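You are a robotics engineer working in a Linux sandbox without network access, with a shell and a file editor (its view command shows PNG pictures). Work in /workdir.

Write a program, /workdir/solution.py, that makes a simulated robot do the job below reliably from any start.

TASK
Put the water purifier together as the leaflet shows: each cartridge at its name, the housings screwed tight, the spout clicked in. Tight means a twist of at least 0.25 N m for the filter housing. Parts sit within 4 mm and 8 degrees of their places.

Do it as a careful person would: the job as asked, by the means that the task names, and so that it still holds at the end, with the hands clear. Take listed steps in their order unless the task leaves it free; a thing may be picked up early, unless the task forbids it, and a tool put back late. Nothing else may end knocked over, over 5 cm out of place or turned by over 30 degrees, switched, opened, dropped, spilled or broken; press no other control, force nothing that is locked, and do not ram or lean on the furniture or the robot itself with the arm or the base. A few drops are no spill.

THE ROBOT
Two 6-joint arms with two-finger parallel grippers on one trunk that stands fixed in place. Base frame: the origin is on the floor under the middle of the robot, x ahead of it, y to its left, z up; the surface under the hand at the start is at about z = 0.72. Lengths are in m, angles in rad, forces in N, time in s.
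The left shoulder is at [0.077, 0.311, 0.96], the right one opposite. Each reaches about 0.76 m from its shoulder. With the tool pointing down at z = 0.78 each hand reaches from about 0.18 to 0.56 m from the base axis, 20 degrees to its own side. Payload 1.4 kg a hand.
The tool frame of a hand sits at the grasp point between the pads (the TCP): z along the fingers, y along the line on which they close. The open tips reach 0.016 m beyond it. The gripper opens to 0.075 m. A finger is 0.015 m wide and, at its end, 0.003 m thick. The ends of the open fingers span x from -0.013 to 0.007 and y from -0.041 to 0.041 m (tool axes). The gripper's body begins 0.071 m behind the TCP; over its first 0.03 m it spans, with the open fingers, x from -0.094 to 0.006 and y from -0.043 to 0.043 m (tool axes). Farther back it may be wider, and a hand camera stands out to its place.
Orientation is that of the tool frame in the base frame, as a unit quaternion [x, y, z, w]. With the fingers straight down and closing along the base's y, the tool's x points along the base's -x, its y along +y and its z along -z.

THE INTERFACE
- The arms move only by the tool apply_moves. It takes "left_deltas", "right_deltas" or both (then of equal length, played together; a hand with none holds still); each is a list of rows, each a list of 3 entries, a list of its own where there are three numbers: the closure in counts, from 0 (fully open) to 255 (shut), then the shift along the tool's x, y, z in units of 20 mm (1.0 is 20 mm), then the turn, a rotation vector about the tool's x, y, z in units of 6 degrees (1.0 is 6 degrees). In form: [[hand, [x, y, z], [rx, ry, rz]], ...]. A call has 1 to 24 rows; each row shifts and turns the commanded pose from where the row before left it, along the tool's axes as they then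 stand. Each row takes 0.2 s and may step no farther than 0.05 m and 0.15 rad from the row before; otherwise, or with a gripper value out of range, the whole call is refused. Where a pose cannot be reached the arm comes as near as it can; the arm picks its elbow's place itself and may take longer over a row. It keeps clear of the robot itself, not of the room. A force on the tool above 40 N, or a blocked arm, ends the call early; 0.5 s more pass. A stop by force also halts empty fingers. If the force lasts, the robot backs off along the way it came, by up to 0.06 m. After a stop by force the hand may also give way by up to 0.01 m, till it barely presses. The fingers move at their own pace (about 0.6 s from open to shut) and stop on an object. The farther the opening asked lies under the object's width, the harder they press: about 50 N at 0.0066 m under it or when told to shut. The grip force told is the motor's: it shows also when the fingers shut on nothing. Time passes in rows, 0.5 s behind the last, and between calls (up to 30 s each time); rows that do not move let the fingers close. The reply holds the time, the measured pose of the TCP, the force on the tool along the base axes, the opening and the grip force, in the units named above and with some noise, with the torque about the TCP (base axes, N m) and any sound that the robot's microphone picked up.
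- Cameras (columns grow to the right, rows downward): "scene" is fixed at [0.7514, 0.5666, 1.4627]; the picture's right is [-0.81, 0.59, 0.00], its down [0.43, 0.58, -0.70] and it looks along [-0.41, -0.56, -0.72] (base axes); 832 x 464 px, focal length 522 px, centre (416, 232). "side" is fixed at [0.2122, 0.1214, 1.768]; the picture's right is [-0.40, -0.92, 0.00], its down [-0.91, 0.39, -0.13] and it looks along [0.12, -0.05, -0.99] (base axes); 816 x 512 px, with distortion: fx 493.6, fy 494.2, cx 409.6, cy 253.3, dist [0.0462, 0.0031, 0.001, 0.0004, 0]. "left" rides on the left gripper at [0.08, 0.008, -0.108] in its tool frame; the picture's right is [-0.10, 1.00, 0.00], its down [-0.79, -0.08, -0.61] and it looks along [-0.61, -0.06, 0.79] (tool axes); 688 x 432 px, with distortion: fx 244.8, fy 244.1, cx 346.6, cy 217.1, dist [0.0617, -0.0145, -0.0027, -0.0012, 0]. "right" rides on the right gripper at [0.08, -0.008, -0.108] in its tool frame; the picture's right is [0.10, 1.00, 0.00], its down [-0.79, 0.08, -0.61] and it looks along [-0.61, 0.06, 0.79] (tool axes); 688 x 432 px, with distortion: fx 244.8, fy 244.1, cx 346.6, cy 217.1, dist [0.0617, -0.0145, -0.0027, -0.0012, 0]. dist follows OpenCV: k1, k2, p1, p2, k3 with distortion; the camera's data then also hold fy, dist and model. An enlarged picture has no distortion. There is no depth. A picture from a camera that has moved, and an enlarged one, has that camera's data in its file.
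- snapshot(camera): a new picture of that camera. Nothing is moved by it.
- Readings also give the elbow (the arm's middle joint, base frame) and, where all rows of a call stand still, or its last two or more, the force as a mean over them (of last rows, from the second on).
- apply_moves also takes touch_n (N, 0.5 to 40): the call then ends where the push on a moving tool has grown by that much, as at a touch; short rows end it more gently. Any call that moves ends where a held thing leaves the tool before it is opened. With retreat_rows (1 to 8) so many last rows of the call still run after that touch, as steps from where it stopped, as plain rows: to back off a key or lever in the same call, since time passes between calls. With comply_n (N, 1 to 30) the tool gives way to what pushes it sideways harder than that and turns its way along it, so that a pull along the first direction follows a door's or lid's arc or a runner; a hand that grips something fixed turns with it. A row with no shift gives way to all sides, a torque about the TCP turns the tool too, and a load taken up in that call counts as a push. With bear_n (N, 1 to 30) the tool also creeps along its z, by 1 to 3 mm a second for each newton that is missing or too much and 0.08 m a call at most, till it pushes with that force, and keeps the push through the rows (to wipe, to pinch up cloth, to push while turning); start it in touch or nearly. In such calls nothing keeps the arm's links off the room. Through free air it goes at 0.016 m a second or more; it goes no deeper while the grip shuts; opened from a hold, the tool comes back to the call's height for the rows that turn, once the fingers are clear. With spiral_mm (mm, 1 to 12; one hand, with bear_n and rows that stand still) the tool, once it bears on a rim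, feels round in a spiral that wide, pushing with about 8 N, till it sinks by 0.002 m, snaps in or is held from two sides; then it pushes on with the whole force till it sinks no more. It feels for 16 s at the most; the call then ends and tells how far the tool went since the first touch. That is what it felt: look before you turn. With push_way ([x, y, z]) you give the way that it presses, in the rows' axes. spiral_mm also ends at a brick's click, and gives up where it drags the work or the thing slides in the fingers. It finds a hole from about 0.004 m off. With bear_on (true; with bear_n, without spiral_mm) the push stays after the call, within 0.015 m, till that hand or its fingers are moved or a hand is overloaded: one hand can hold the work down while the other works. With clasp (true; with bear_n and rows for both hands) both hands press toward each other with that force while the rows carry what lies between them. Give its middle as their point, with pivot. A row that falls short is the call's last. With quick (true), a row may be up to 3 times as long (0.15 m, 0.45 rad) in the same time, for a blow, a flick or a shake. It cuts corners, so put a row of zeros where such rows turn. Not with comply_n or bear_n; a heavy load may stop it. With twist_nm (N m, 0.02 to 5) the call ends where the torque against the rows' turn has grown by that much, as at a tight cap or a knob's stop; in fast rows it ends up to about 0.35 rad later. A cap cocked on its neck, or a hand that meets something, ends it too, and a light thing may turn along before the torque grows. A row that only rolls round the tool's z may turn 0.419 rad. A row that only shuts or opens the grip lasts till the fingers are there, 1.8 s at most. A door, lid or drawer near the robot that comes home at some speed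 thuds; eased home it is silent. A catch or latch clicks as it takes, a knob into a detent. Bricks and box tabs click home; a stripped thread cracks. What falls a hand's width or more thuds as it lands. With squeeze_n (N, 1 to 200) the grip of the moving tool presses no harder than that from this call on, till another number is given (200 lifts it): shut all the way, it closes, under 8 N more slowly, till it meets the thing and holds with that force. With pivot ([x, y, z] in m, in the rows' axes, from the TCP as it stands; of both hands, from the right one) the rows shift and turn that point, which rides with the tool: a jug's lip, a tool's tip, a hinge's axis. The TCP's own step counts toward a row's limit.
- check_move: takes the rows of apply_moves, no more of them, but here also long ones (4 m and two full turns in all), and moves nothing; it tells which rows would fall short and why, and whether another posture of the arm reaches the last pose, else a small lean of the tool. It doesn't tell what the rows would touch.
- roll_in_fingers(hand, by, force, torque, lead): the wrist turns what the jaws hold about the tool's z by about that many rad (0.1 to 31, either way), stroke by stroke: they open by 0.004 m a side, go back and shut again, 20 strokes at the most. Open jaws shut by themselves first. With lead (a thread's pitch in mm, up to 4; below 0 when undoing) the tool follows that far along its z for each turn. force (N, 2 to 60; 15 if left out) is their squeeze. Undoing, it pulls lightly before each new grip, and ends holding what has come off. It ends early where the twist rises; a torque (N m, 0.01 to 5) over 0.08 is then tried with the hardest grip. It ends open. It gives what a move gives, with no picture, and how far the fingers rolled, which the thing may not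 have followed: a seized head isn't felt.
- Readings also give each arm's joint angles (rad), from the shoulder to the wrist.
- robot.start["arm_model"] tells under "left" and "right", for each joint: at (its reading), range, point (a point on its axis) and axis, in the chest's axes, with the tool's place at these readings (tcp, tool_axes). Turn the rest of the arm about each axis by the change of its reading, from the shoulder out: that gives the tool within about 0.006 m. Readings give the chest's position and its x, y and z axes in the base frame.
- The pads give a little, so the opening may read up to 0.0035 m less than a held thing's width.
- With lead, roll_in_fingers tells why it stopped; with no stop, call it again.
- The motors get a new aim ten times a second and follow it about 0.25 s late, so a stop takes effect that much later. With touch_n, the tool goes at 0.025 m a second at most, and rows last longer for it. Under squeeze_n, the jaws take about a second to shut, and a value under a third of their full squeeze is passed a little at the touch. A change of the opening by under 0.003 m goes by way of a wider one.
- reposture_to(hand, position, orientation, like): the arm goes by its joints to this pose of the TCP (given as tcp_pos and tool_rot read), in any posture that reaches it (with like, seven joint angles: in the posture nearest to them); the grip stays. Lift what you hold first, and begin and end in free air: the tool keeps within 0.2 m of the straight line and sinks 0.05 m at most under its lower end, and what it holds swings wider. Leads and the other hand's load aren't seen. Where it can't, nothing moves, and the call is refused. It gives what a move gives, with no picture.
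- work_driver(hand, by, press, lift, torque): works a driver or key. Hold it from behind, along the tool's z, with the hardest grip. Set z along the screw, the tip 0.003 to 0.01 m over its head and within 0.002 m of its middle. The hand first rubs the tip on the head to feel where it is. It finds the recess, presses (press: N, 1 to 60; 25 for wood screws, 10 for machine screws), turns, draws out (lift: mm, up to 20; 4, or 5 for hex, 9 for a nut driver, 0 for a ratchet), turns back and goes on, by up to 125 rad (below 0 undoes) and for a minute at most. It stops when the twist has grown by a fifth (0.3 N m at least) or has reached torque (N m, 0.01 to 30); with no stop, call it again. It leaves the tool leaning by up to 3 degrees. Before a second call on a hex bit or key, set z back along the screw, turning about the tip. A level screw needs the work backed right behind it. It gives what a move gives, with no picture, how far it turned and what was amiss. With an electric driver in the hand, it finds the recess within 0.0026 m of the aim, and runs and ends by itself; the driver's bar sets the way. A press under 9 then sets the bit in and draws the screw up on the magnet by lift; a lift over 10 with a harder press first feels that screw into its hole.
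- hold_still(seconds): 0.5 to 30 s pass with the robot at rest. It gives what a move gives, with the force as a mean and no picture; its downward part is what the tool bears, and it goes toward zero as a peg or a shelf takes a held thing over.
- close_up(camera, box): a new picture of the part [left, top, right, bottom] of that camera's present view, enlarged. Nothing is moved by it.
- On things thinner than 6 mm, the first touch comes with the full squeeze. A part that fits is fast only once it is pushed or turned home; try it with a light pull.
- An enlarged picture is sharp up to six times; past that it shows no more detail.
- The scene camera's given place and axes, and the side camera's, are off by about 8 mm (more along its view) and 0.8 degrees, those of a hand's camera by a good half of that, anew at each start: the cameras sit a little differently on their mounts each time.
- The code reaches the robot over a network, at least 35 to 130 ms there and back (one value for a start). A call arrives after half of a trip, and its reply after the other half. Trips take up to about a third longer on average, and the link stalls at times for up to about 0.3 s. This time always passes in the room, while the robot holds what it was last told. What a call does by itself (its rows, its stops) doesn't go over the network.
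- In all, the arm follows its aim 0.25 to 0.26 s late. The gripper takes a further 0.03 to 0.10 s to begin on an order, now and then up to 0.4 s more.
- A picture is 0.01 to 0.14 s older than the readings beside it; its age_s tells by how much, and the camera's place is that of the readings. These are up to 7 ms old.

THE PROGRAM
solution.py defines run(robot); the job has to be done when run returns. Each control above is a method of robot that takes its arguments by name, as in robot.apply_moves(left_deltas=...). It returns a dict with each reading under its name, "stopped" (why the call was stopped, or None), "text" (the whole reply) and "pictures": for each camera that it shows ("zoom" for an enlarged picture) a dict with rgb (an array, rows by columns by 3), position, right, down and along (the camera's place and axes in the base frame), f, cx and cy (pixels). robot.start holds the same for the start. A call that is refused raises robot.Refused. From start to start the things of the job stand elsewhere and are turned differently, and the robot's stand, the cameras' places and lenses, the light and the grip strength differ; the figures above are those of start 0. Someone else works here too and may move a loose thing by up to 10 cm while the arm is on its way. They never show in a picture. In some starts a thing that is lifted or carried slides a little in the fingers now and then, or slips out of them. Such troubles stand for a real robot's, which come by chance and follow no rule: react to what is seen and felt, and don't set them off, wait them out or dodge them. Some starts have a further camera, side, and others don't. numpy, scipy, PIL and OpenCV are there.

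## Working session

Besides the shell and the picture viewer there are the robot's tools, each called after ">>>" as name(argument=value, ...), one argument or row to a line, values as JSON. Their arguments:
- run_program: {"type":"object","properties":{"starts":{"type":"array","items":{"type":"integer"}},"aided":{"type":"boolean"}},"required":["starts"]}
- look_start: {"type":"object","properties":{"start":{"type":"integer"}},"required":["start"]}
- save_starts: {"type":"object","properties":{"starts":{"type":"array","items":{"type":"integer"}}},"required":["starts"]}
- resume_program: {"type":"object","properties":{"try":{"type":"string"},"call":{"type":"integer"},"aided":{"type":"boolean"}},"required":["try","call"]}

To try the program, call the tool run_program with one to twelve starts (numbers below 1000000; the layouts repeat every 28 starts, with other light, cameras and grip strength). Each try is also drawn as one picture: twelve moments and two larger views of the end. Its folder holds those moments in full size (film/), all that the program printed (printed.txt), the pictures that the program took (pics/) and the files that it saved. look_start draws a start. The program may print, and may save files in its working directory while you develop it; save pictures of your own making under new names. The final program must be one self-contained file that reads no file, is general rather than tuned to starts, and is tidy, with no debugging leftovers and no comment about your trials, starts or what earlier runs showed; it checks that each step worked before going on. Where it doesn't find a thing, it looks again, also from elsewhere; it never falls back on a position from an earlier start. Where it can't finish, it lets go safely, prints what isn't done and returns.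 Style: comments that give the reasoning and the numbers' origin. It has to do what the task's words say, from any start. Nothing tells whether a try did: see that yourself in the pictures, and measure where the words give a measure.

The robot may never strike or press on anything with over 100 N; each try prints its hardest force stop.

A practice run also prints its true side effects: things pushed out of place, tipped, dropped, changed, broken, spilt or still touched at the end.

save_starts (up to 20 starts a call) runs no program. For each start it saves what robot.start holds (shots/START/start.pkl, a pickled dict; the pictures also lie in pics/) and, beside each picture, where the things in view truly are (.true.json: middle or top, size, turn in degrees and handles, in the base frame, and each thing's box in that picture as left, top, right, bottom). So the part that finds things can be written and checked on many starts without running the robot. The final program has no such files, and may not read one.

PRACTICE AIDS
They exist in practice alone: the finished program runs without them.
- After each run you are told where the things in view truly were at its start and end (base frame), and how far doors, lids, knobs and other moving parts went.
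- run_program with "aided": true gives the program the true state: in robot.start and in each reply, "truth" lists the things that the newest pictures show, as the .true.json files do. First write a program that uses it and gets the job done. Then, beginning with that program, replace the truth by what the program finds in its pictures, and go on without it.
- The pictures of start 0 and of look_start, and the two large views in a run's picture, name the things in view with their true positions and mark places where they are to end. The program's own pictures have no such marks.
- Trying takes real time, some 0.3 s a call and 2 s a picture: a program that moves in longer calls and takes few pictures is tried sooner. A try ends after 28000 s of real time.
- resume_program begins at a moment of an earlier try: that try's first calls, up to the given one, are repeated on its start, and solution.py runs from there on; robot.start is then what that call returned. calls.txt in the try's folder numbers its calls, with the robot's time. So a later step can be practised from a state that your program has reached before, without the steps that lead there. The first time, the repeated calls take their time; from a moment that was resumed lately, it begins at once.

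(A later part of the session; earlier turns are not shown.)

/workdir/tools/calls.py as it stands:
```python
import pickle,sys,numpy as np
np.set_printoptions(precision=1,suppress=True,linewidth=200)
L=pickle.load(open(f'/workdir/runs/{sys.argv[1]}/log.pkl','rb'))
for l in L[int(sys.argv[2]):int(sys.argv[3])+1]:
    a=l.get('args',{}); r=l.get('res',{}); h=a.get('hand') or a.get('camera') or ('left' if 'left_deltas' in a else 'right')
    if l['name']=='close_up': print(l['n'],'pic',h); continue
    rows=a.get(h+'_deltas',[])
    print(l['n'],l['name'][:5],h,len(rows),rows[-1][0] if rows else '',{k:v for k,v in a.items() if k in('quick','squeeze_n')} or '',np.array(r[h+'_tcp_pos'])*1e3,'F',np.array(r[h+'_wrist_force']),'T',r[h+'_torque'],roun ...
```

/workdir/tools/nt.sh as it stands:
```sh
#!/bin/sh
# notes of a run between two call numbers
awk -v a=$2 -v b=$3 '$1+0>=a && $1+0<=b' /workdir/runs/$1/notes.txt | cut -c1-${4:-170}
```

```bash
cd /workdir; cat src/50_find.py; cat /tmp/t8.py; cat tools/lay.py
```

```text
# ---------------------------------------------------------------- finding things

def spread_of(turns, shifts):
    return np.diag(np.concatenate([np.ones(3) * turns, np.ones(3) * shifts]) ** 2)


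class Grid:
    """The part of the table that the arms can reach, as a raster with x down the rows."""

    def __init__(self, pitch):
        self.pitch = pitch
        self.x, self.y = np.meshgrid(np.arange(0.16, 0.82, pitch), np.arange(-0.72, 0.72, pitch), indexing="ij")

    def warp(self, view, camera, image, height):
        """The picture as it would lie on a level plane, and where that plane is in view."""
        points = carry(inverse(camera), np.stack([self.x, self.y, np.full_like(self.x, height)], -1))
        pixels = view.pixels(points)
        return sample(image, pixels), view.shows(pixels) & (points[..., 2] > 0.05)

    def box(self, half_length, half_width, yaw, reach):
        ticks = np.arange(-math.ceil(reach / self.pitch), math.ceil(reach / self.pitch) + 1) * self.pitch
        x, y = np.meshgrid(ticks, ticks, indexing="ij")
        along, across = x * math.cos(yaw) + y * math.sin(yaw), y * math.cos(yaw) - x * math.sin(yaw)
        return ((abs(along) <= half_length) & (abs(across) <= half_width)).astype(np.float32)

    def peaks(self, scores, count, apart):
        """Best (score, layer, x, y) of a stack of score maps."""
        best, layer = scores.max(0), scores.argmax(0)
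        # Near the border a part of the pattern lies off the grid.
        best[(abs(self.y) > 0.67) | (self.x < 0.18)] = -9
        for _ in range(count):
            at = np.unravel_index(best.argmax(), best.shape)
            yield float(best[at]), layer[at], self.x[at], self.y[at]
            best[np.hypot(self.x - self.x[at], self.y - self.y[at]) < apart] = -9


def wood_colour(view, camera):
    """The table top fills most of the middle of the work space."""
    grid = Grid(0.012)
    colours, seen = grid.warp(view, camera, view.rgb, TABLE)
    seen &= (abs(grid.x - 0.4) < 0.2) & (abs(grid.y) < 0.5)
    colours = LOG[colours[seen] if seen.sum() > 50 else view.rgb[~view.hidden]]
    # Boards, shadows and parts are darker than the wood; of the rest the base is the bluer part.
    colours = colours[colours[:, 0] >= np.percentile(colours[:, 0], 45)]
    tint = colours[:, 2] - colours[:, 0]
    return np.median(colours[tint <= np.percentile(tint, 60)], 0)


def search_base(view, camera):
    """Find the base with the camera's pose known only to some degrees: a white oblong on wood,
    confirmed by the edges of its necks and labels. Returns a sighting or None."""
    grid = Grid(0.008)
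    colours, seen = grid.warp(view, camera, view.blurred(2) - wood_colour(view, camera), TABLE + BASE.top)
    white = np.minimum((colours[..., 2] - colours[..., 0] - 0.1) / 0.08, (colours[..., 1] + 0.3) / 0.15)
    white = (np.clip(white, -1, 1) * seen).astype(np.float32)
    yaws, scores = np.arange(0, math.pi, math.pi / 18), []
    for yaw in yaws:
        inside = grid.box(0.135, 0.05, yaw, 0.19)
        around = grid.box(0.175, 0.09, yaw, 0.19) - grid.box(0.15, 0.065, yaw, 0.19)
        kernel = inside / inside.sum() - around / around.sum()
        scores.append(cv2.filter2D(white, -1, kernel, borderType=cv2.BORDER_CONSTANT))
    back = inverse(camera)
    for score, layer, x, y in grid.peaks(np.array(scores), 3, 0.06):
        if score < 0.5:
            break
        tried = []
        for twist, scale in itertools.product(np.add.outer([0, math.pi], [-0.11, 0, 0.11]).ravel(), (0.94, 1, 1.06)):
            at = back @ upright(x, y, TABLE, yaws[layer] + twist)
            tried.append(view.slide(BASE, shifted(at, at[:3, 3] * (scale - 1)), 0.035, (), 14))
        fits = [view.fit(BASE, at, spread_of(0.08, 0.03), (), (12, 9, 7, 5, 4, 2.5, 2))
                for at, _ in sorted(tried, key=lambda one: -one[1])[:3]]
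        fits = [fit for fit in fits if fit and fit.support > 0.82 and fit.count > 90]
        if fits:
            return max(fits, key=lambda fit: fit.count)
    return None


def soft(value, start, end):
    return np.clip((value - start) / (end - start), 0, 1)


def colour_classes(view, camera):
    """How much each pixel of the halved picture looks like each kind of thing (0 to 255), from its
    log colour against the wood's. "clear" tells which pixels count at all."""
    def halved(image):
        return cv2.resize(image, None, fx=0.5, fy=0.5, interpolation=cv2.INTER_AREA)

    image = view.blurred(0.7)
    red, green, blue = cv2.split(halved(image) - wood_colour(view, camera))
    cold, tint = blue - red, green - (red + blue) / 2
    verdant = soft(tint, 0.12, 0.25) * soft(cold, -0.1, 0.15)
    # Chrome has no colour of its own, but an upright tube of it is streaked from top to bottom.
    slope_x, slope_y = (cv2.Sobel(image[..., 1], -1, *order) / 8 for order in ((1, 0), (0, 1)))
    x, y = np.meshgrid(*(np.float32(np.arange(size) - centre) / view.f for size, centre in zip(view.size, view.centre)))
    up = camera[2, :3].tolist()
    up_x, up_y = up[0] - x * up[2], up[1] - y * up[2]
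    streaks = (abs(slope_x * up_y - slope_y * up_x) - 2.5 * abs(slope_x * up_x + slope_y * up_y)) / (np.hypot(up_x, up_y) + 1e-6)
    classes = {
        "red": cv2.dilate(soft(tint, -0.1, -0.2) * soft(cold, -0.1, -0.3), np.ones((2, 2), np.uint8)),
        "yellow": soft(tint, 0.08, 0.18) * soft(cold, -0.3, -0.55),
        "green": verdant,
        "black": soft(green, -0.75, -1.1) * soft(cold, -0.15, 0) * soft(cold, 0.85, 0.6) * (1 - verdant),
        "blue": soft(cold, 0.25, 0.45) * soft(green, -0.1, -0.35) * (1 - verdant),
        "white": soft(cold, 0.04, 0.14) * soft(cold, 0.7, 0.5) * soft(green, -0.9, -0.6) * soft(abs(tint), 0.15, 0.1),
        "chrome": soft(halved(cv2.GaussianBlur(np.clip(streaks, -0.03, 0.12), (0, 0), 2.5)), 0.003, 0.03),
        "ink": soft(halved(cv2.dilate(np.hypot(slope_x, slope_y), np.ones((5, 5), np.uint8))), 0.03, 0.08),
        "wood": soft(abs(tint), 0.14, 0.08) * soft(cold, 0.3, 0.15) * soft(cold, -0.45, -0.3) * soft(green, -0.8, -0.6),
        "clear": 1}
    # Sight lines that hardly fall pass over the whole table and tell nothing.
    clear = halved(np.float32((x * up[0] + y * up[1] + up[2] < -0.2) & ~view.hidden))
    return {name: np.uint8(255 * share * clear) for name, share in classes.items()}


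class Votes:
    """For each point over the table, the share of the views in which it has a colour. Only where
    a thing of that colour truly is do all views agree."""

    def __init__(self, views, cameras):
        self.grid, self.levels, self.views = Grid(0.004), {}, []
        for view, camera in zip(views, cameras):
            view.classes = view.classes or colour_classes(view, camera)
            lens = np.array([[view.f, 0, view.centre[0] - 0.5], [0, view.f, view.centre[1] - 0.5], [0, 0, 2]])
            self.views.append((lens @ inverse(camera)[:3], view.classes))

    def total(self, colour, height):
        grid = self.grid
        plane = np.array([[0, grid.pitch, grid.x[0, 0]], [grid.pitch, 0, grid.y[0, 0]], [0, 0, height], [0, 0, 1]])
        total = np.zeros(grid.x.shape, np.uint16)
        for projection, classes in self.views:
            total += cv2.warpPerspective(classes[colour], projection @ plane, grid.x.shape[::-1],
                                         flags=cv2.INTER_LINEAR | cv2.WARP_INVERSE_MAP)
        return total

    def level(self, colour, height):
        """A point that is in few views starts with most of a view against it."""
        height = round(height / 0.004) * 0.004
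        if ("clear", height) not in self.levels:
            self.levels["clear", height] = self.total("clear", height) + np.float32(200)
        if (colour, height) not in self.levels:
            self.levels = {key: level for key, level in self.levels.items() if key[0] in ("clear", colour)}
            self.levels[colour, height] = self.total(colour, height) / self.levels["clear", height]
        return self.levels[colour, height]

    def mean(self, colour, points):
        """Mean vote of a set of points, for each place on the grid that their x and y count from."""
        total = np.zeros(self.grid.x.shape, np.float32)
        for x, y, z in points:
            source, target = zip(*[(slice(max(by, 0), size + min(by, 0)), slice(max(-by, 0), size + min(-by, 0)))
                                   for by, size in zip((round(x / self.grid.pitch), round(y / self.grid.pitch)), total.shape)])
            total[target] += self.level(colour, z)[source]
        return total / len(points)

    def likeness(self, shape, colour, stances):
        """For each stance and place on the grid: the colour inside the shape, less that just outside."""
        inside, outside = shape.probes()
        return np.array([self.mean(colour, carry(at, inside)) - 0.7 * self.mean(colour, [
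            point for point in carry(at, outside) if point[2] > TABLE - 0.003]) for at in stances])

    def candidates(self, shape, colour, stances, count):
        """The best (score, pose) of a part."""
        peaks = self.grid.peaks(self.likeness(shape, colour, stances), count, shape.radius + 0.008)
        return [(score, shifted(stances[layer], [x, y, 0])) for score, layer, x, y in peaks]

    def base_places(self, before, fitted):
        """The best poses of a base that was pushed from this pose, by its colour and its fitted parts'."""
        stances = upright(0, 0, TABLE, heading(before[:3, 0])) @ pose(about_z(np.radians(np.arange(-80, 81, 4))))
        scores = self.likeness(BASE, "white", stances)
        for part in fitted:
            if part.colour not in ("white", "chrome"):
                scores += self.likeness(part.shape, part.colour, stances @ part.seat) / 2
        scores[:, np.hypot(self.grid.x - before[0, 3], self.grid.y - before[1, 3]) > 0.15] = -9
        return [shifted(stances[layer], [x, y, 0]) for _, layer, x, y in self.grid.peaks(scores, 2, 0.02)]

    def bare_table(self):
        """For each place on the grid, the distance to the nearest thing that is not bare table top."""
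        bare = (self.level("wood", TABLE) > 0.4) & (self.level("ink", TABLE) < 0.3)
        bare = cv2.medianBlur(np.pad(bare, 1).astype(np.uint8), 3)
        return cv2.distanceTransform(bare, cv2.DIST_L2, 5)[1:-1, 1:-1] * self.grid.pitch
exec(open('/workdir/tools/lay.py').read())
J=load(13); p=min(J.plugs,key=lambda p:p.mark.pose[0,3]); at=p.mark.pose
for full in (0,1):
  if full:
    for k in range(3):
        for parts,h in ((J.rings,RING_SEAT),(J.cartridges,CARTRIDGE_SEAT)): parts[k].mark=None; parts[k].seat=upright(*BASE.necks[k],h)
    for k,o in enumerate(o for o in J.plugs if o is not p): o.mark=None; o.seat=upright(*BASE.necks[k+1],PLUG_SEAT)
  R=[]
  for arm in J.arms:
    tools=at@SPINS@p.grip.holds[:,None]; q=J.chart.joints(arm.side,tools); hb=hand_balls(p.grip.width+.008)
    gt=gaps(*arm_balls(arm.side,q,hb),TRUNK); gb=gaps(*arm_balls(arm.side,q,hb,J.chart),J.around(arm,p,at)); lw=leeway(q)
    cl=J.clearance(arm,q,hb,J.around(arm,p,at))
    for h,s in zip(*np.nonzero(lw>0.1)): R.append((min(gt[h,s].min(),gb[h,s].min()+.005),arm.name,round(math.degrees(p.grip.leans[h])),s*10,round(gt[h,s].min()*1e3),gt[h,s].argmin(),round(gb[h,s].min()*1e3),gb[h,s].argmin(),round(cl[h,s]*1e3),round(lw[h,s],2)))
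  R.sort(key=lambda r:-r[0])
  for r in R[:14]: print(full,*r[1:])
exec(open('/workdir/tools/off.py').read())
import time
def load(s,cls=None,link=None):
    "a job that has surveyed cached layout s; what the replay got wrong is taken from the truth"
    c=pickle.load(open(f'/workdir/view/lay_{s}.pkl','rb')); st=dict(pickle.load(open('/workdir/shots/0/start.pkl','rb')))
    J=(cls or Planner)(link or Link(types.SimpleNamespace(start=st,log=[]))); T=things(s%28)
    J.base.mark=resting(BASE,c['base'],.001); J.fixtures=c['fixtures']; J.bare=c['bare']; J.chart.errors=c['errors']
    b=[t for t in T if 'base' in t['name']][0]; G=c['base']@inverse(upright(*b['centre'][:2],TABLE,np.radians(b['yaw'])))
    used=[]
    for rnd in (0,1):
      for p,at in zip(J.parts,c['parts']):
        if p.mark: continue
        own=[t for t in T if p.name in t['name'] and 'board' not in t['name'] and t not in used]
        if rnd==0:
            if at is None or p is J.spout: continue
            m=carry(inverse(G)@at,p.shape.middle); t=min(own,key=lambda t:length(m-t['centre']))
            if length(m-t['centre'])<.015 and abs(np.degrees(np.arccos(min(1,at[2,2])))-t['tilt'])<10: p.mark=resting(p.shape,at,.002); used.append(t)
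        else:
            t=own[0]; used.append(t); yaw=np.radians(t['yaw']); cc=np.array(t['centre'])
            if p is J.spout: at=shifted(STORED_SPOUT.stance(0,yaw,0),(cc+about_z(yaw)@Y*.0235)*[1,1,0])
            elif t['tilt']<10: at=upright(cc[0],cc[1],t['foot_top_z'][0])
            else: at=shifted(p.shape.stance(np.radians(p.tilts[1]),yaw,TABLE),cc*[1,1,0])
            p.mark=resting(p.shape,G@at,.002)
    return J
LAYS=[0,1,30,3,4,5,6,35,8,9,38,11,40,13]
```

```bash
cd /workdir; cat tools/mock.py; grep -n "PLUG = \|class Plug\|PLUG\b" src/20_shapes.py; sed -n 1,140p src/20_shapes.py
```

```text
exec(open('/workdir/tools/lay.py').read())
import traceback
VERB='-v' in sys.argv
_n=note
LOGS=[]
def note(*a,**k):
    t=' '.join(map(_fmt,a)); LOGS.append(t)
    if VERB: print(t)
class MLink(Link):
    def __init__(s):
        st=dict(pickle.load(open('/workdir/shots/0/start.pkl','rb'))); super().__init__(types.SimpleNamespace(start=st,log=[])); s.rows=0; s.calls=0; s.turned=0; s.pics=0; s.J=None; s.low=(1,'')
    def put(s,arm,q):
        s.readings[arm.name+'_joint angles']=np.insert(q,2,0); s.readings[arm.name+'_tcp_pos']=forward(arm.side,q)[0][:3,3]
    def call(s,name,**k): s.calls+=1
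    def play(s,aims,**o):
        n=max(map(len,aims.values())); s.rows+=n; s.calls+=1+(n-1)//24; s.readings['time_s']=s.rows*.2+s.calls*.7+s.pics*.5
        for arm,own in aims.items():
            q=q0=arm.q; arm.rows(own)
            for a in own:
                lag=(FRICTION_LAG+arm.load_lag(q))*(1.5 if o.get('quick') else 1); q=np.clip(q,a-lag,a+lag)
            arm.aim=own[-1]; s.put(arm,q)
            if arm.closure==255 and s.J.tightening: s.turned-=difference(forward(arm.side,q)[0],forward(arm.side,q0)[0])[2]
            s.readings[arm.name+'_torque']=[0,0,.6 if s.turned>19 and arm.closure==255 else .1]
            s.readings[arm.name+'_opening']=s.width-.001 if arm.closure==255 else .075*(1-arm.closure/255)
            s.heard+='snap'
class V:
    def forget(s): pass
class MJob(Job):
    tightening=False
    def survey(s):
        s.bare=s.bare0
        for a in s.arms: s.link.put(a,s.chart.joints(a.side,lookout(a.side,*PARKED))); a.aim=a.q
    def picture(s,arm,points=None): s.link.pics+=1; return V()
    def look(s,arm,points,things,widely=False): s.link.pics+=1; return things
    def observe_held(s,v,p): return True
    def find_base(s,v): return True
    def inspect(s,arm,part): s.link.pics+=1; return True
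    def close_on(s,arm,part,sq): s.link.width=part.grip.width; return super().close_on(arm,part,sq)
    def find_at(s,part,seat,arm=None): s.link.pics+=1; part.mark=resting(part.shape,s.base.mark.pose@seat,.001)
    def tighten(s,seat): s.link.turned=0; s.tightening=True; super().tighten(seat); s.tightening=False
for s in [int(a) for a in sys.argv[1:] if a[0]!='-'] or LAYS:
    L=MLink(); J=load(s,MJob,L); L.J=J; J.bare0=J.bare; J.bare=None; t0=time.process_time(); LOGS.clear()
    try: J.work()
    except Exception: traceback.print_exc()
    print(s,'cpu %.0f time %.0f rows %d calls %d pics %d'%(time.process_time()-t0,L.readings['time_s'],L.rows,L.calls,L.pics),flush=True)
    if not VERB:
        for t in LOGS:
            if t.startswith(('PLAN spout','TROUBLE','PORCH')): print('   ',t)
        P=[t.split() for t in LOGS if t.startswith('PLAN')]; print('    plans',len(P),'max cost',sorted((float(next(w for w in p if w[0].isdigit())),p[1]) for p in P)[-3:],'brush',[p[-1] for p in P if p[-1]!='0'],'orbits',[t.split()[-1] for t in LOGS if t.startswith('ORBIT')])
369:PLUG = Lathe([(0.005, 0, 0.011), (0.014, 0.011, 0.0142), (0.00735, 0.0142, 0.0274)], [0.0007, 0.0003, 0.0013],
# ---------------------------------------------------------------- shapes
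# A shape lists the edges that an eye sees of it: points, tangents, outward normals, and the step
# in log RGB that is expected across the edge on the way out (zero: any step will do). Sizes were
# measured by fitting these models to enlarged pictures.

LIGHTER = unit([1, 1, 1])
ANY_STEP = np.zeros(3)
# Edge points lie four pixels apart; a view is close if that is less than this (m).
CLOSE = 0.0012


def circle(radius, height, spacing, centre=(0, 0)):
    count = int(np.clip(2 * math.pi * radius / spacing, 10, 72))
    angle = (np.arange(count) + 0.5) * 2 * math.pi / count
    out = np.stack([np.cos(angle), np.sin(angle), 0 * angle], 1)
    return np.array([*centre, height]) + radius * out, cross(Z, out), out


def line(start, end, normal, spacing):
    start, end = np.asarray(start, float), np.asarray(end, float)
    count = int(np.clip(length(end - start) / spacing, 1, 40))
    points = start + np.outer((np.arange(count) + 0.5) / count, end - start)
    return points, np.tile(unit(end - start), (count, 1)), np.tile(normal, (count, 1))


def joined(parts):
    """parts: (points, tangents, normals), colour step, and which of the points count."""
    rows = [np.hstack([*edge, np.tile(step, (len(edge[0]), 1))])[keep] for edge, step, keep in parts]
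    return np.split(np.vstack(rows), 4, axis=1)


ALL = slice(None)


def pierces(eye, points, solids, near, far, bore=0.0):
    """Whether the sight lines meet a tube (radius, bottom, top) on the z axis, between the shares
    near and far of the way to the points."""
    ray = points - eye
    rise = np.where(np.abs(ray[:, 2]) < 1e-9, 1e-9, ray[:, 2])
    closest = -(ray[:, :2] @ eye[:2]) / ((ray[:, :2] ** 2).sum(1) + 1e-12)

    def off_axis(share):
        return np.hypot(*(eye[:2] + share[:, None] * ray[:, :2]).T)

    hit = np.zeros(len(points), bool)
    for radius, bottom, top in solids:
        a, b = (bottom - eye[2]) / rise, (top - eye[2]) / rise
        first, last = np.maximum(np.minimum(a, b), near), np.minimum(np.maximum(a, b), far)
        meets = (first < last) & (off_axis(np.clip(closest, first, last)) < radius)
        hit |= meets & (np.maximum(off_axis(first), off_axis(last)) > bore) if bore else meets
    return hit


def flanks(eye, radius, bottom, top, spacing):
    """The two straight lines in the outline of a cylinder."""
    away = math.hypot(eye[0], eye[1])
    outs = [about_z(heading(eye) + way * math.acos(radius / away))[:, 0] for way in (-1, 1) if away > radius]
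    return [line(out * radius + Z * bottom, out * radius + Z * top, out, spacing) for out in outs]


def rim(eye, spacing, radius, height, chamfer, up, outward=1):
    """A cylinder's rim, and the part of it over which the sight line grazes."""
    points, tangents, out = circle(radius, height, spacing)
    out = out * outward
    sideways, endways = ((eye - points) * out).sum(1), (eye[2] - height) * up
    normals = unit(out * abs(endways) + Z * up * np.abs(sideways)[:, None])
    steep = (np.abs(sideways) < abs(endways))[:, None]
    return (points - chamfer * np.where(steep, Z * up, out), tangents, normals), sideways * endways < 0


def block(frame, half_x, half_y, bottom, top, radius=0.0):
    """An obstacle: a prism on the frame's z axis over an oblong that is widened by the radius."""
    return frame, (half_x, half_y, bottom, top, radius)


class Lathe:
    """A stack of cylinders (radius, bottom, top) with chamfered rims; z = 0 is its foot.

    outline is the colour step across its outline; marks are circles (radius, height) drawn on it,
    details those that show only in a close view. plain is the share of its edge points at which a
    good fit finds an edge.
    """

    bore, plain = 0.0, 0.85

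    def __init__(self, solids, chamfers, outline, marks=(), details=()):
        self.solids, self.chamfers, self.outline, self.marks, self.details = solids, chamfers, outline, marks, details
        self.radius, self.height = max(solid[0] for solid in solids), solids[-1][2]
        self.middle, self.reach = Z * self.height / 2, math.hypot(self.radius, self.height / 2)

    def blocks(self, at):
        return [block(at, 0, 0, bottom, top, radius) for radius, bottom, top in self.solids]

    def distance(self, eye):
        return length(eye - self.middle)

    def screens(self, at):
        """What hides other things in a picture."""
        return [(at, self.solids, self.bore)]

    def balls(self):
        inset = min(0.6 * self.radius, self.height / 2)
        heights = np.linspace(inset, self.height - inset, math.ceil(self.height / self.radius))
        return np.array([[0, 0, z, self.radius] for z in heights])

    def stance(self, tilt, yaw, floor):
        """Its pose at rest on a floor, with the axis tilted towards the heading yaw and the middle over the origin."""
        rot = about_z(yaw) @ about_y(tilt)
        lowest = min(z * math.cos(tilt) - radius * math.sin(tilt) for radius, *ends in self.solids for z in ends)
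        return pose(rot, Z * (floor - lowest) - rot @ self.middle * [1, 1, 0])

    def probes(self):
        """Points well inside it, and points just outside."""
        inside, outside = [], [[-0.012 * Z, (self.height + 0.012) * Z]]
        for z in np.linspace(0.005, self.height - 0.005, 4):
            radius = next(radius for radius, bottom, top in self.solids if z <= top)
            inside.append(circle(0.6 * radius, z, 1)[0][::3])
            outside.append(circle(radius + 0.011, z, 1)[0][::2])
        return np.vstack(inside), np.vstack(outside)

    def edges(self, eye, spacing):
        parts = []
        for (radius, bottom, top), chamfer in zip(self.solids, self.chamfers):
            found = [rim(eye, spacing, radius, height, chamfer, up) for height, up in ((bottom, -1), (top, 1))
                     if (radius, height) not in self.marks]
            if top - bottom > 0.005:
                found += [(edge, True) for edge in flanks(eye, radius, bottom + 0.001, top - 0.001, spacing)]
            for edge, grazed in found:
                clear = ~pierces(eye, edge[0] + 0.0012 * edge[2], self.solids, 0, 9)
                parts.append((edge, self.outline, grazed & clear))
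        for radius, height in [*self.marks, *self.details * (spacing < CLOSE)]:
            edge = circle(radius, height, spacing)
            off = 0.0003 * edge[2] + Z * 0.0003 * np.sign(height - self.middle[2])
            parts.append((edge, ANY_STEP, ~pierces(eye, edge[0] + off, self.solids, 0, 1)))
        return joined(parts)


class Hoop(Lathe):
    """A seal ring: its bore is part of its outline."""
```

```bash
cd /workdir; export OMP_NUM_THREADS=1; grep -n "SITS housing\|TROUBLE\|STOPPED\|SOUND" runs/031_start31/notes.txt | cut -c1-170 | head -20;  grep -n "SITS housing\|TROUBLE\|STOPPED\|SOUND" runs/031_start34/notes.txt | cut -c1-170 | head; cat tools/tm.py | head -30
```

```text
528:350 SITS housing [-1.1 -1.   1.2] [-2.4 -1.7] -1.921
535:353 SITS housing [-1.2 -1.   1.2] [-2.4 -1.5] -6.269
542:356 SITS housing [-1.4 -0.9  1. ] [-2.4 -1.6] -6.932
549:364 STOPPED apply_moves stopped in row 3 (right hand): the force on the tool passed its limit at 40 N (the readings are from after the stop); the commanded pose is no
550:366 TROUBLE stopped in row 3 (right hand): the force on the tool passed its limit at 40 N (the readings are from after the stop); the commanded pose is now the measur
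555:368 SOUND (heard: thud)
574:384 TROUBLE an end plug has come off its cartridge
684:408 TROUBLE no hand can take the end plug to its place
855:439 TROUBLE no hand can take the end plug to its place
968:464 TROUBLE no hand can take the end plug to its place
1100:489 TROUBLE no hand can take the end plug to its place
1424:552 TROUBLE no hand can take the end plug to its place
560:392 SITS housing [-2.9  3.1  0.9] [0.337 0.9  ] 0.268
567:395 SITS housing [-3.   2.7  1.5] [-0.024  0.637] -3.034
574:398 SITS housing [-3.2  2.8  1.5] [0.157 0.633] -3.226
584:411 SOUND (heard: thud)
607:436 SITS housing [ 0.095 -0.186 -0.945] [-0.485  0.819] -0.193
608:436 SITS housing [ 0.095 -0.186 -0.945] [-0.485  0.819] -0.193
677:518 SITS housing [ 0.289 -0.446 -0.437] [-0.161  0.125] -0.9547
718:558 SITS housing [-0.3 -0.2 -1.1] [0.5 1. ] -1.331
719:558 SITS housing [-0.3 -0.2 -1.1] [0.5 1. ] -1.331
780:634 SITS housing [-0.499 -0.517 -0.1  ] [0.145 0.307] 5.873
import pickle,sys
L=pickle.load(open(f'/workdir/runs/{sys.argv[1]}/log.pkl','rb')); name=sys.argv[2]; a,b=int(sys.argv[3]),int(sys.argv[4]); last=None; out=[]
for l in L[a:b+1]:
    T=(l or {}).get('res',{}).get('truth') or []
    if isinstance(T,dict): T=[t for v in T.values() for t in v]
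    c=sorted({(*[round(x*1e3) for x in t['centre']],round(t['yaw'])) for t in T if name in t['name']})
    if len(sys.argv)>5: c=[x for x in c if eval(sys.argv[5],dict(x=x[0],y=x[1],z=x[2]))]
    if c and c!=last: last=c; out.append('%d:%s'%(l['n'],' '.join(map(str,c)).replace(', ',' ')))
print(' '.join(out))
```

```bash
cd /workdir; export OMP_NUM_THREADS=1; sh tools/nt.sh 031_start31 340 370 170 | grep -v "observe\|surprise"; python3 tools/calls.py 031_start31 345 369; python3 tools/tm.py 031_start31 housing 340 384 'z>815'; echo; sh tools/nt.sh 031_start34 378 412 170 | grep -v "observe\|surprise";  python3 tools/tm.py 031_start34 housing 380 412 'z>815'
```

```text
340 settle [-3.4 -1.1 -5.6] -> [ 0.1 -1.  -0.3] [-0.122 -0.124 -0.437] 1
341 held housing (0.8 97 1.6 [-0.201  0.872  0.537  0.025  0.102  0.089])
341 settle [ 0.125 -0.908 -0.394] -> [ 0.125 -0.908 -0.394] [-0.113 -0.067  0.   ] 0
342 PUSH housing -0.07 [-1.8 -2.3 67. ] [-0.1  0.5  1.2]
343 PUSH housing -0.012 [-2.7 -2.6  7. ] [-0.1  1.   1.6]
346 settle [-2.7 -2.6  4. ] -> [ 1.  -0.8  1. ] [ 0.227 -0.013  0.056] 3
347 held housing (0.86 101 1.7 [ 1.5  6.5 -3.9  0.1  0.2 -0.1])
347 ALIGN housing [ 0.551 -0.284] 3.236 [0.349 0.108] 2
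350 examine housing ((0.902 1 0 172)) 1 [ 0.557 -0.021  0.828] [ 0. -0.  1.]
350 SITS housing [-1.1 -1.   1.2] [-2.4 -1.7] -1.921
350 travel right 1 2 1 [ 0.3 -0.4  1. ]
351 travel left 1 1 1 [0.4 0.1 1. ]
353 SITS housing [-1.2 -1.   1.2] [-2.4 -1.5] -6.269
353 travel left 1 1 1 [0.3 0.4 1. ]
354 travel right 1 1 1 [ 0.4 -0.1  1. ]
356 SITS housing [-1.4 -0.9  1. ] [-2.4 -1.6] -6.932
356 PLAN housing 1.427 right 40 True [ 0.557 -0.021  0.76 ] 0 1 0
356 travel right 1 1 1 [ 0.524 -0.036  0.887]
362 settle [-0.5  1.1 -0.6] -> [0.166 0.439 0.346] [-0.14  -0.176 -0.307] 1
363 gripped housing 0.0501 40.2
364 STOPPED apply_moves stopped in row 3 (right hand): the force on the tool passed its limit at 40 N (the readings are from after the stop); the commanded pose is now th
366 TROUBLE stopped in row 3 (right hand): the force on the tool passed its limit at 40 N (the readings are from after the stop); the commanded pose is now the measured o
366 wall 1075 robot 781
366 ===== fit the housing at neck 1 576
367 PLAN housing 1.512 right 40 False [ 0.332 -0.108  0.72 ] -172 1 0
367 travel right 1 4 3 [ 0.33  -0.11   0.832]
368 SOUND (heard: thud)
370 held housing (0.89 110 0.9 [-1.3  1.5  3.1  0.9  0.7 -1.1])
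345 apply right 2 255 {'quick': True} [565.2 -23.1 839.8] F [ 3.6  2.1 -0.8] T [0.01, 0.01, -0.02] 50.3  
346 apply right 2 255 {'quick': True} [564.6 -23.8 839.2] F [2.8 2.4 0.3] T [-0.02, 0.04, 0.0] 50.3  
347 pic right
348 apply right 2 44 {'squeeze_n': 200} [564.4 -23.5 839.1] F [ 1.6  0.9 -0.8] T [0.01, 0.03, 0.0] 62.4  
349 apply right 10 44  [523.1 -40.1 889.3] F [ 4.6  3.  -1.7] T [0.02, -0.08, 0.08] 62.4  
350 pic right
351 apply right 18 44  [ 314.4 -414.5 1009.2] F [ 0.6  0.2 -1.9] T [-0.07, -0.01, -0.02] 62.4  
352 apply left 14 167  [ 423.1   91.2 1017.4] F [-5.5  3.  -3.5] T [0.07, 0.06, -0.02] 25.9  
353 pic left
354 apply left 15 167  [ 315.5  419.4 1012.6] F [5.1 1.8 1.7] T [0.01, -0.09, 0.06] 25.9  
355 apply right 24 44  [ 420.5  -96.9 1008.8] F [-5.5 -3.4 -2.6] T [-0.03, 0.11, -0.02] 62.4  
356 pic right
357 apply right 18 27  [531.3 -35.7 885.9] F [-1.4 -0.4  2.1] T [0.01, 0.05, 0.09] 67.1  
358 repos right 0   [530.3 -35.  884. ] F [2.1 1.9 0.1] T [-0.01, 0.06, 0.0] 67.1  
359 pic right
360 apply right 10 27  [564.2 -22.6 847. ] F [-5.9 -3.   1.2] T [0.0, 0.08, 0.07] 67.1  
361 apply right 5 27  [568.  -20.2 835.5] F [-8.2 -4.3  0.6] T [0.08, -0.06, -0.05] 67.1  
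362 apply right 2 27 {'quick': True} [568.7 -20.8 836.4] F [-0.7  0.2  0.1] T [-0.04, 0.01, -0.01] 67.1  
363 apply right 2 255 {'squeeze_n': 45} [569.  -21.  836.5] F [-2.  -0.9  1. ] T [0.0, -0.02, -0.01] 50.1  
364 apply right 16 255  [568.2 -21.1 837.8] F [ 0.7 -0.6  0.5] T [0.02, -0.02, 0.02] 50.1  stopped in row 3 (right hand): the force on the tool passed 
365 repos left 0   [ 314.4  419.1 1011.7] F [-0.5 -0.4 -0.1] T [0.01, -0.01, -0.04] 25.9  
366 repos right 0   [568.2 -21.1 837.6] F [ 0.2 -0.2  0. ] T [0.01, -0.02, 0.02] 50.1  
367 apply right 16 255  [567.6 -22.9 943.1] F [-6.9 -4.8 -4. ] T [0.01, -0.07, 0.0] 50.1  
368 apply right 17 255  [ 336.2 -107.7  833.4] F [1.1 0.2 1.2] T [-0.1, 0.02, 0.02] 50.1 thud 
369 repos right 0   [ 336.8 -108.2  833.9] F [ 0.5 -0.1 -1.1] T [0.02, -0.02, 0.0] 50.1  
340:(566 -24 947 46) 342:(564 -25 897 46) 343:(564 -25 836 46) 344:(564 -23 831 46) 345:(567 -22 833 46) 346:(566 -22 832 46) 348:(570 -20 829 44) 363:(569 -20 829 44) 364:(569 -20 831 44) 367:(568 -21 937 44) 368:(340 -110 827 70)

378 held housing (0.83 155 1.6 [-1.   4.1  2.4  0.1  0.4 -0. ])
379 settle [-1.9  0.8 -0.4] -> [-0.6 -1.5 -0.6] [ 0.219  0.227 -0.129] 1
380 PUSH housing -0.07 [-2.4  2.1 64.5] [ 7.  -4.3  1.1]
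381 PUSH housing -0.012 [ 0.4 -0.4 12.3] [-0.5 -0.5  1.7]
388 settle [ 0.091 -0.563 -0.041] -> [-0.307 -0.291  0.737] [ 0.183  0.276 -0.047] 6
389 held housing (0.88 210 2 [-0.4  4.3  0.4  0.  -0.2  0.4])
389 ALIGN housing [-0.525 -0.252] 3.203 [ 0.486 -0.455] 2
392 examine housing ((0.8171 1 0 -91)) 1 [ 0.467 -0.004  0.828] [ 0. -0.  1.]
392 SITS housing [-2.9  3.1  0.9] [0.337 0.9  ] 0.268
392 travel left 1 1 1 [0.3 0.4 1. ]
393 travel right 1 1 1 [ 0.3 -0.   1. ]
395 SITS housing [-3.   2.7  1.5] [-0.024  0.637] -3.034
395 travel right 1 1 1 [ 0.3 -0.4  1. ]
396 travel left 1 1 1 [0.4 0.1 1. ]
398 SITS housing [-3.2  2.8  1.5] [0.157 0.633] -3.226
398 PLAN housing 0.8138 right 30 True [ 0.467 -0.004  0.76 ] 0 1 0
398 travel left 1 1 1 [0.3 0.4 1. ]
400 travel right 1 1 1 [ 0.447 -0.027  0.926]
408 settle [-1.5 -0.3 -1.8] -> [ 0.303 -0.222 -0.891] [-0.175 -0.06  -0.153] 3
409 gripped housing 0.0501 44.5
410 PORCH [ inf -0.6  inf  0.3  2.5  0.3]
410 travel right 1 1 1 [ 0.389 -0.005  0.989]
411 SOUND (heard: thud)
380:(472 -1 893 56) 381:(475 -3 843 56) 382:(475 -3 834 56) 383:(473 -1 833 56) 384:(473 -2 833 56) 385:(473 -3 833 56) 386:(475 -4 834 56) 387:(474 -3 834 56) 388:(475 -3 834 56) 390:(478 1 830 53) 409:(479 0 830 52) 410:(475 -2 939 52) 411:(397 -3 946 45)
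```

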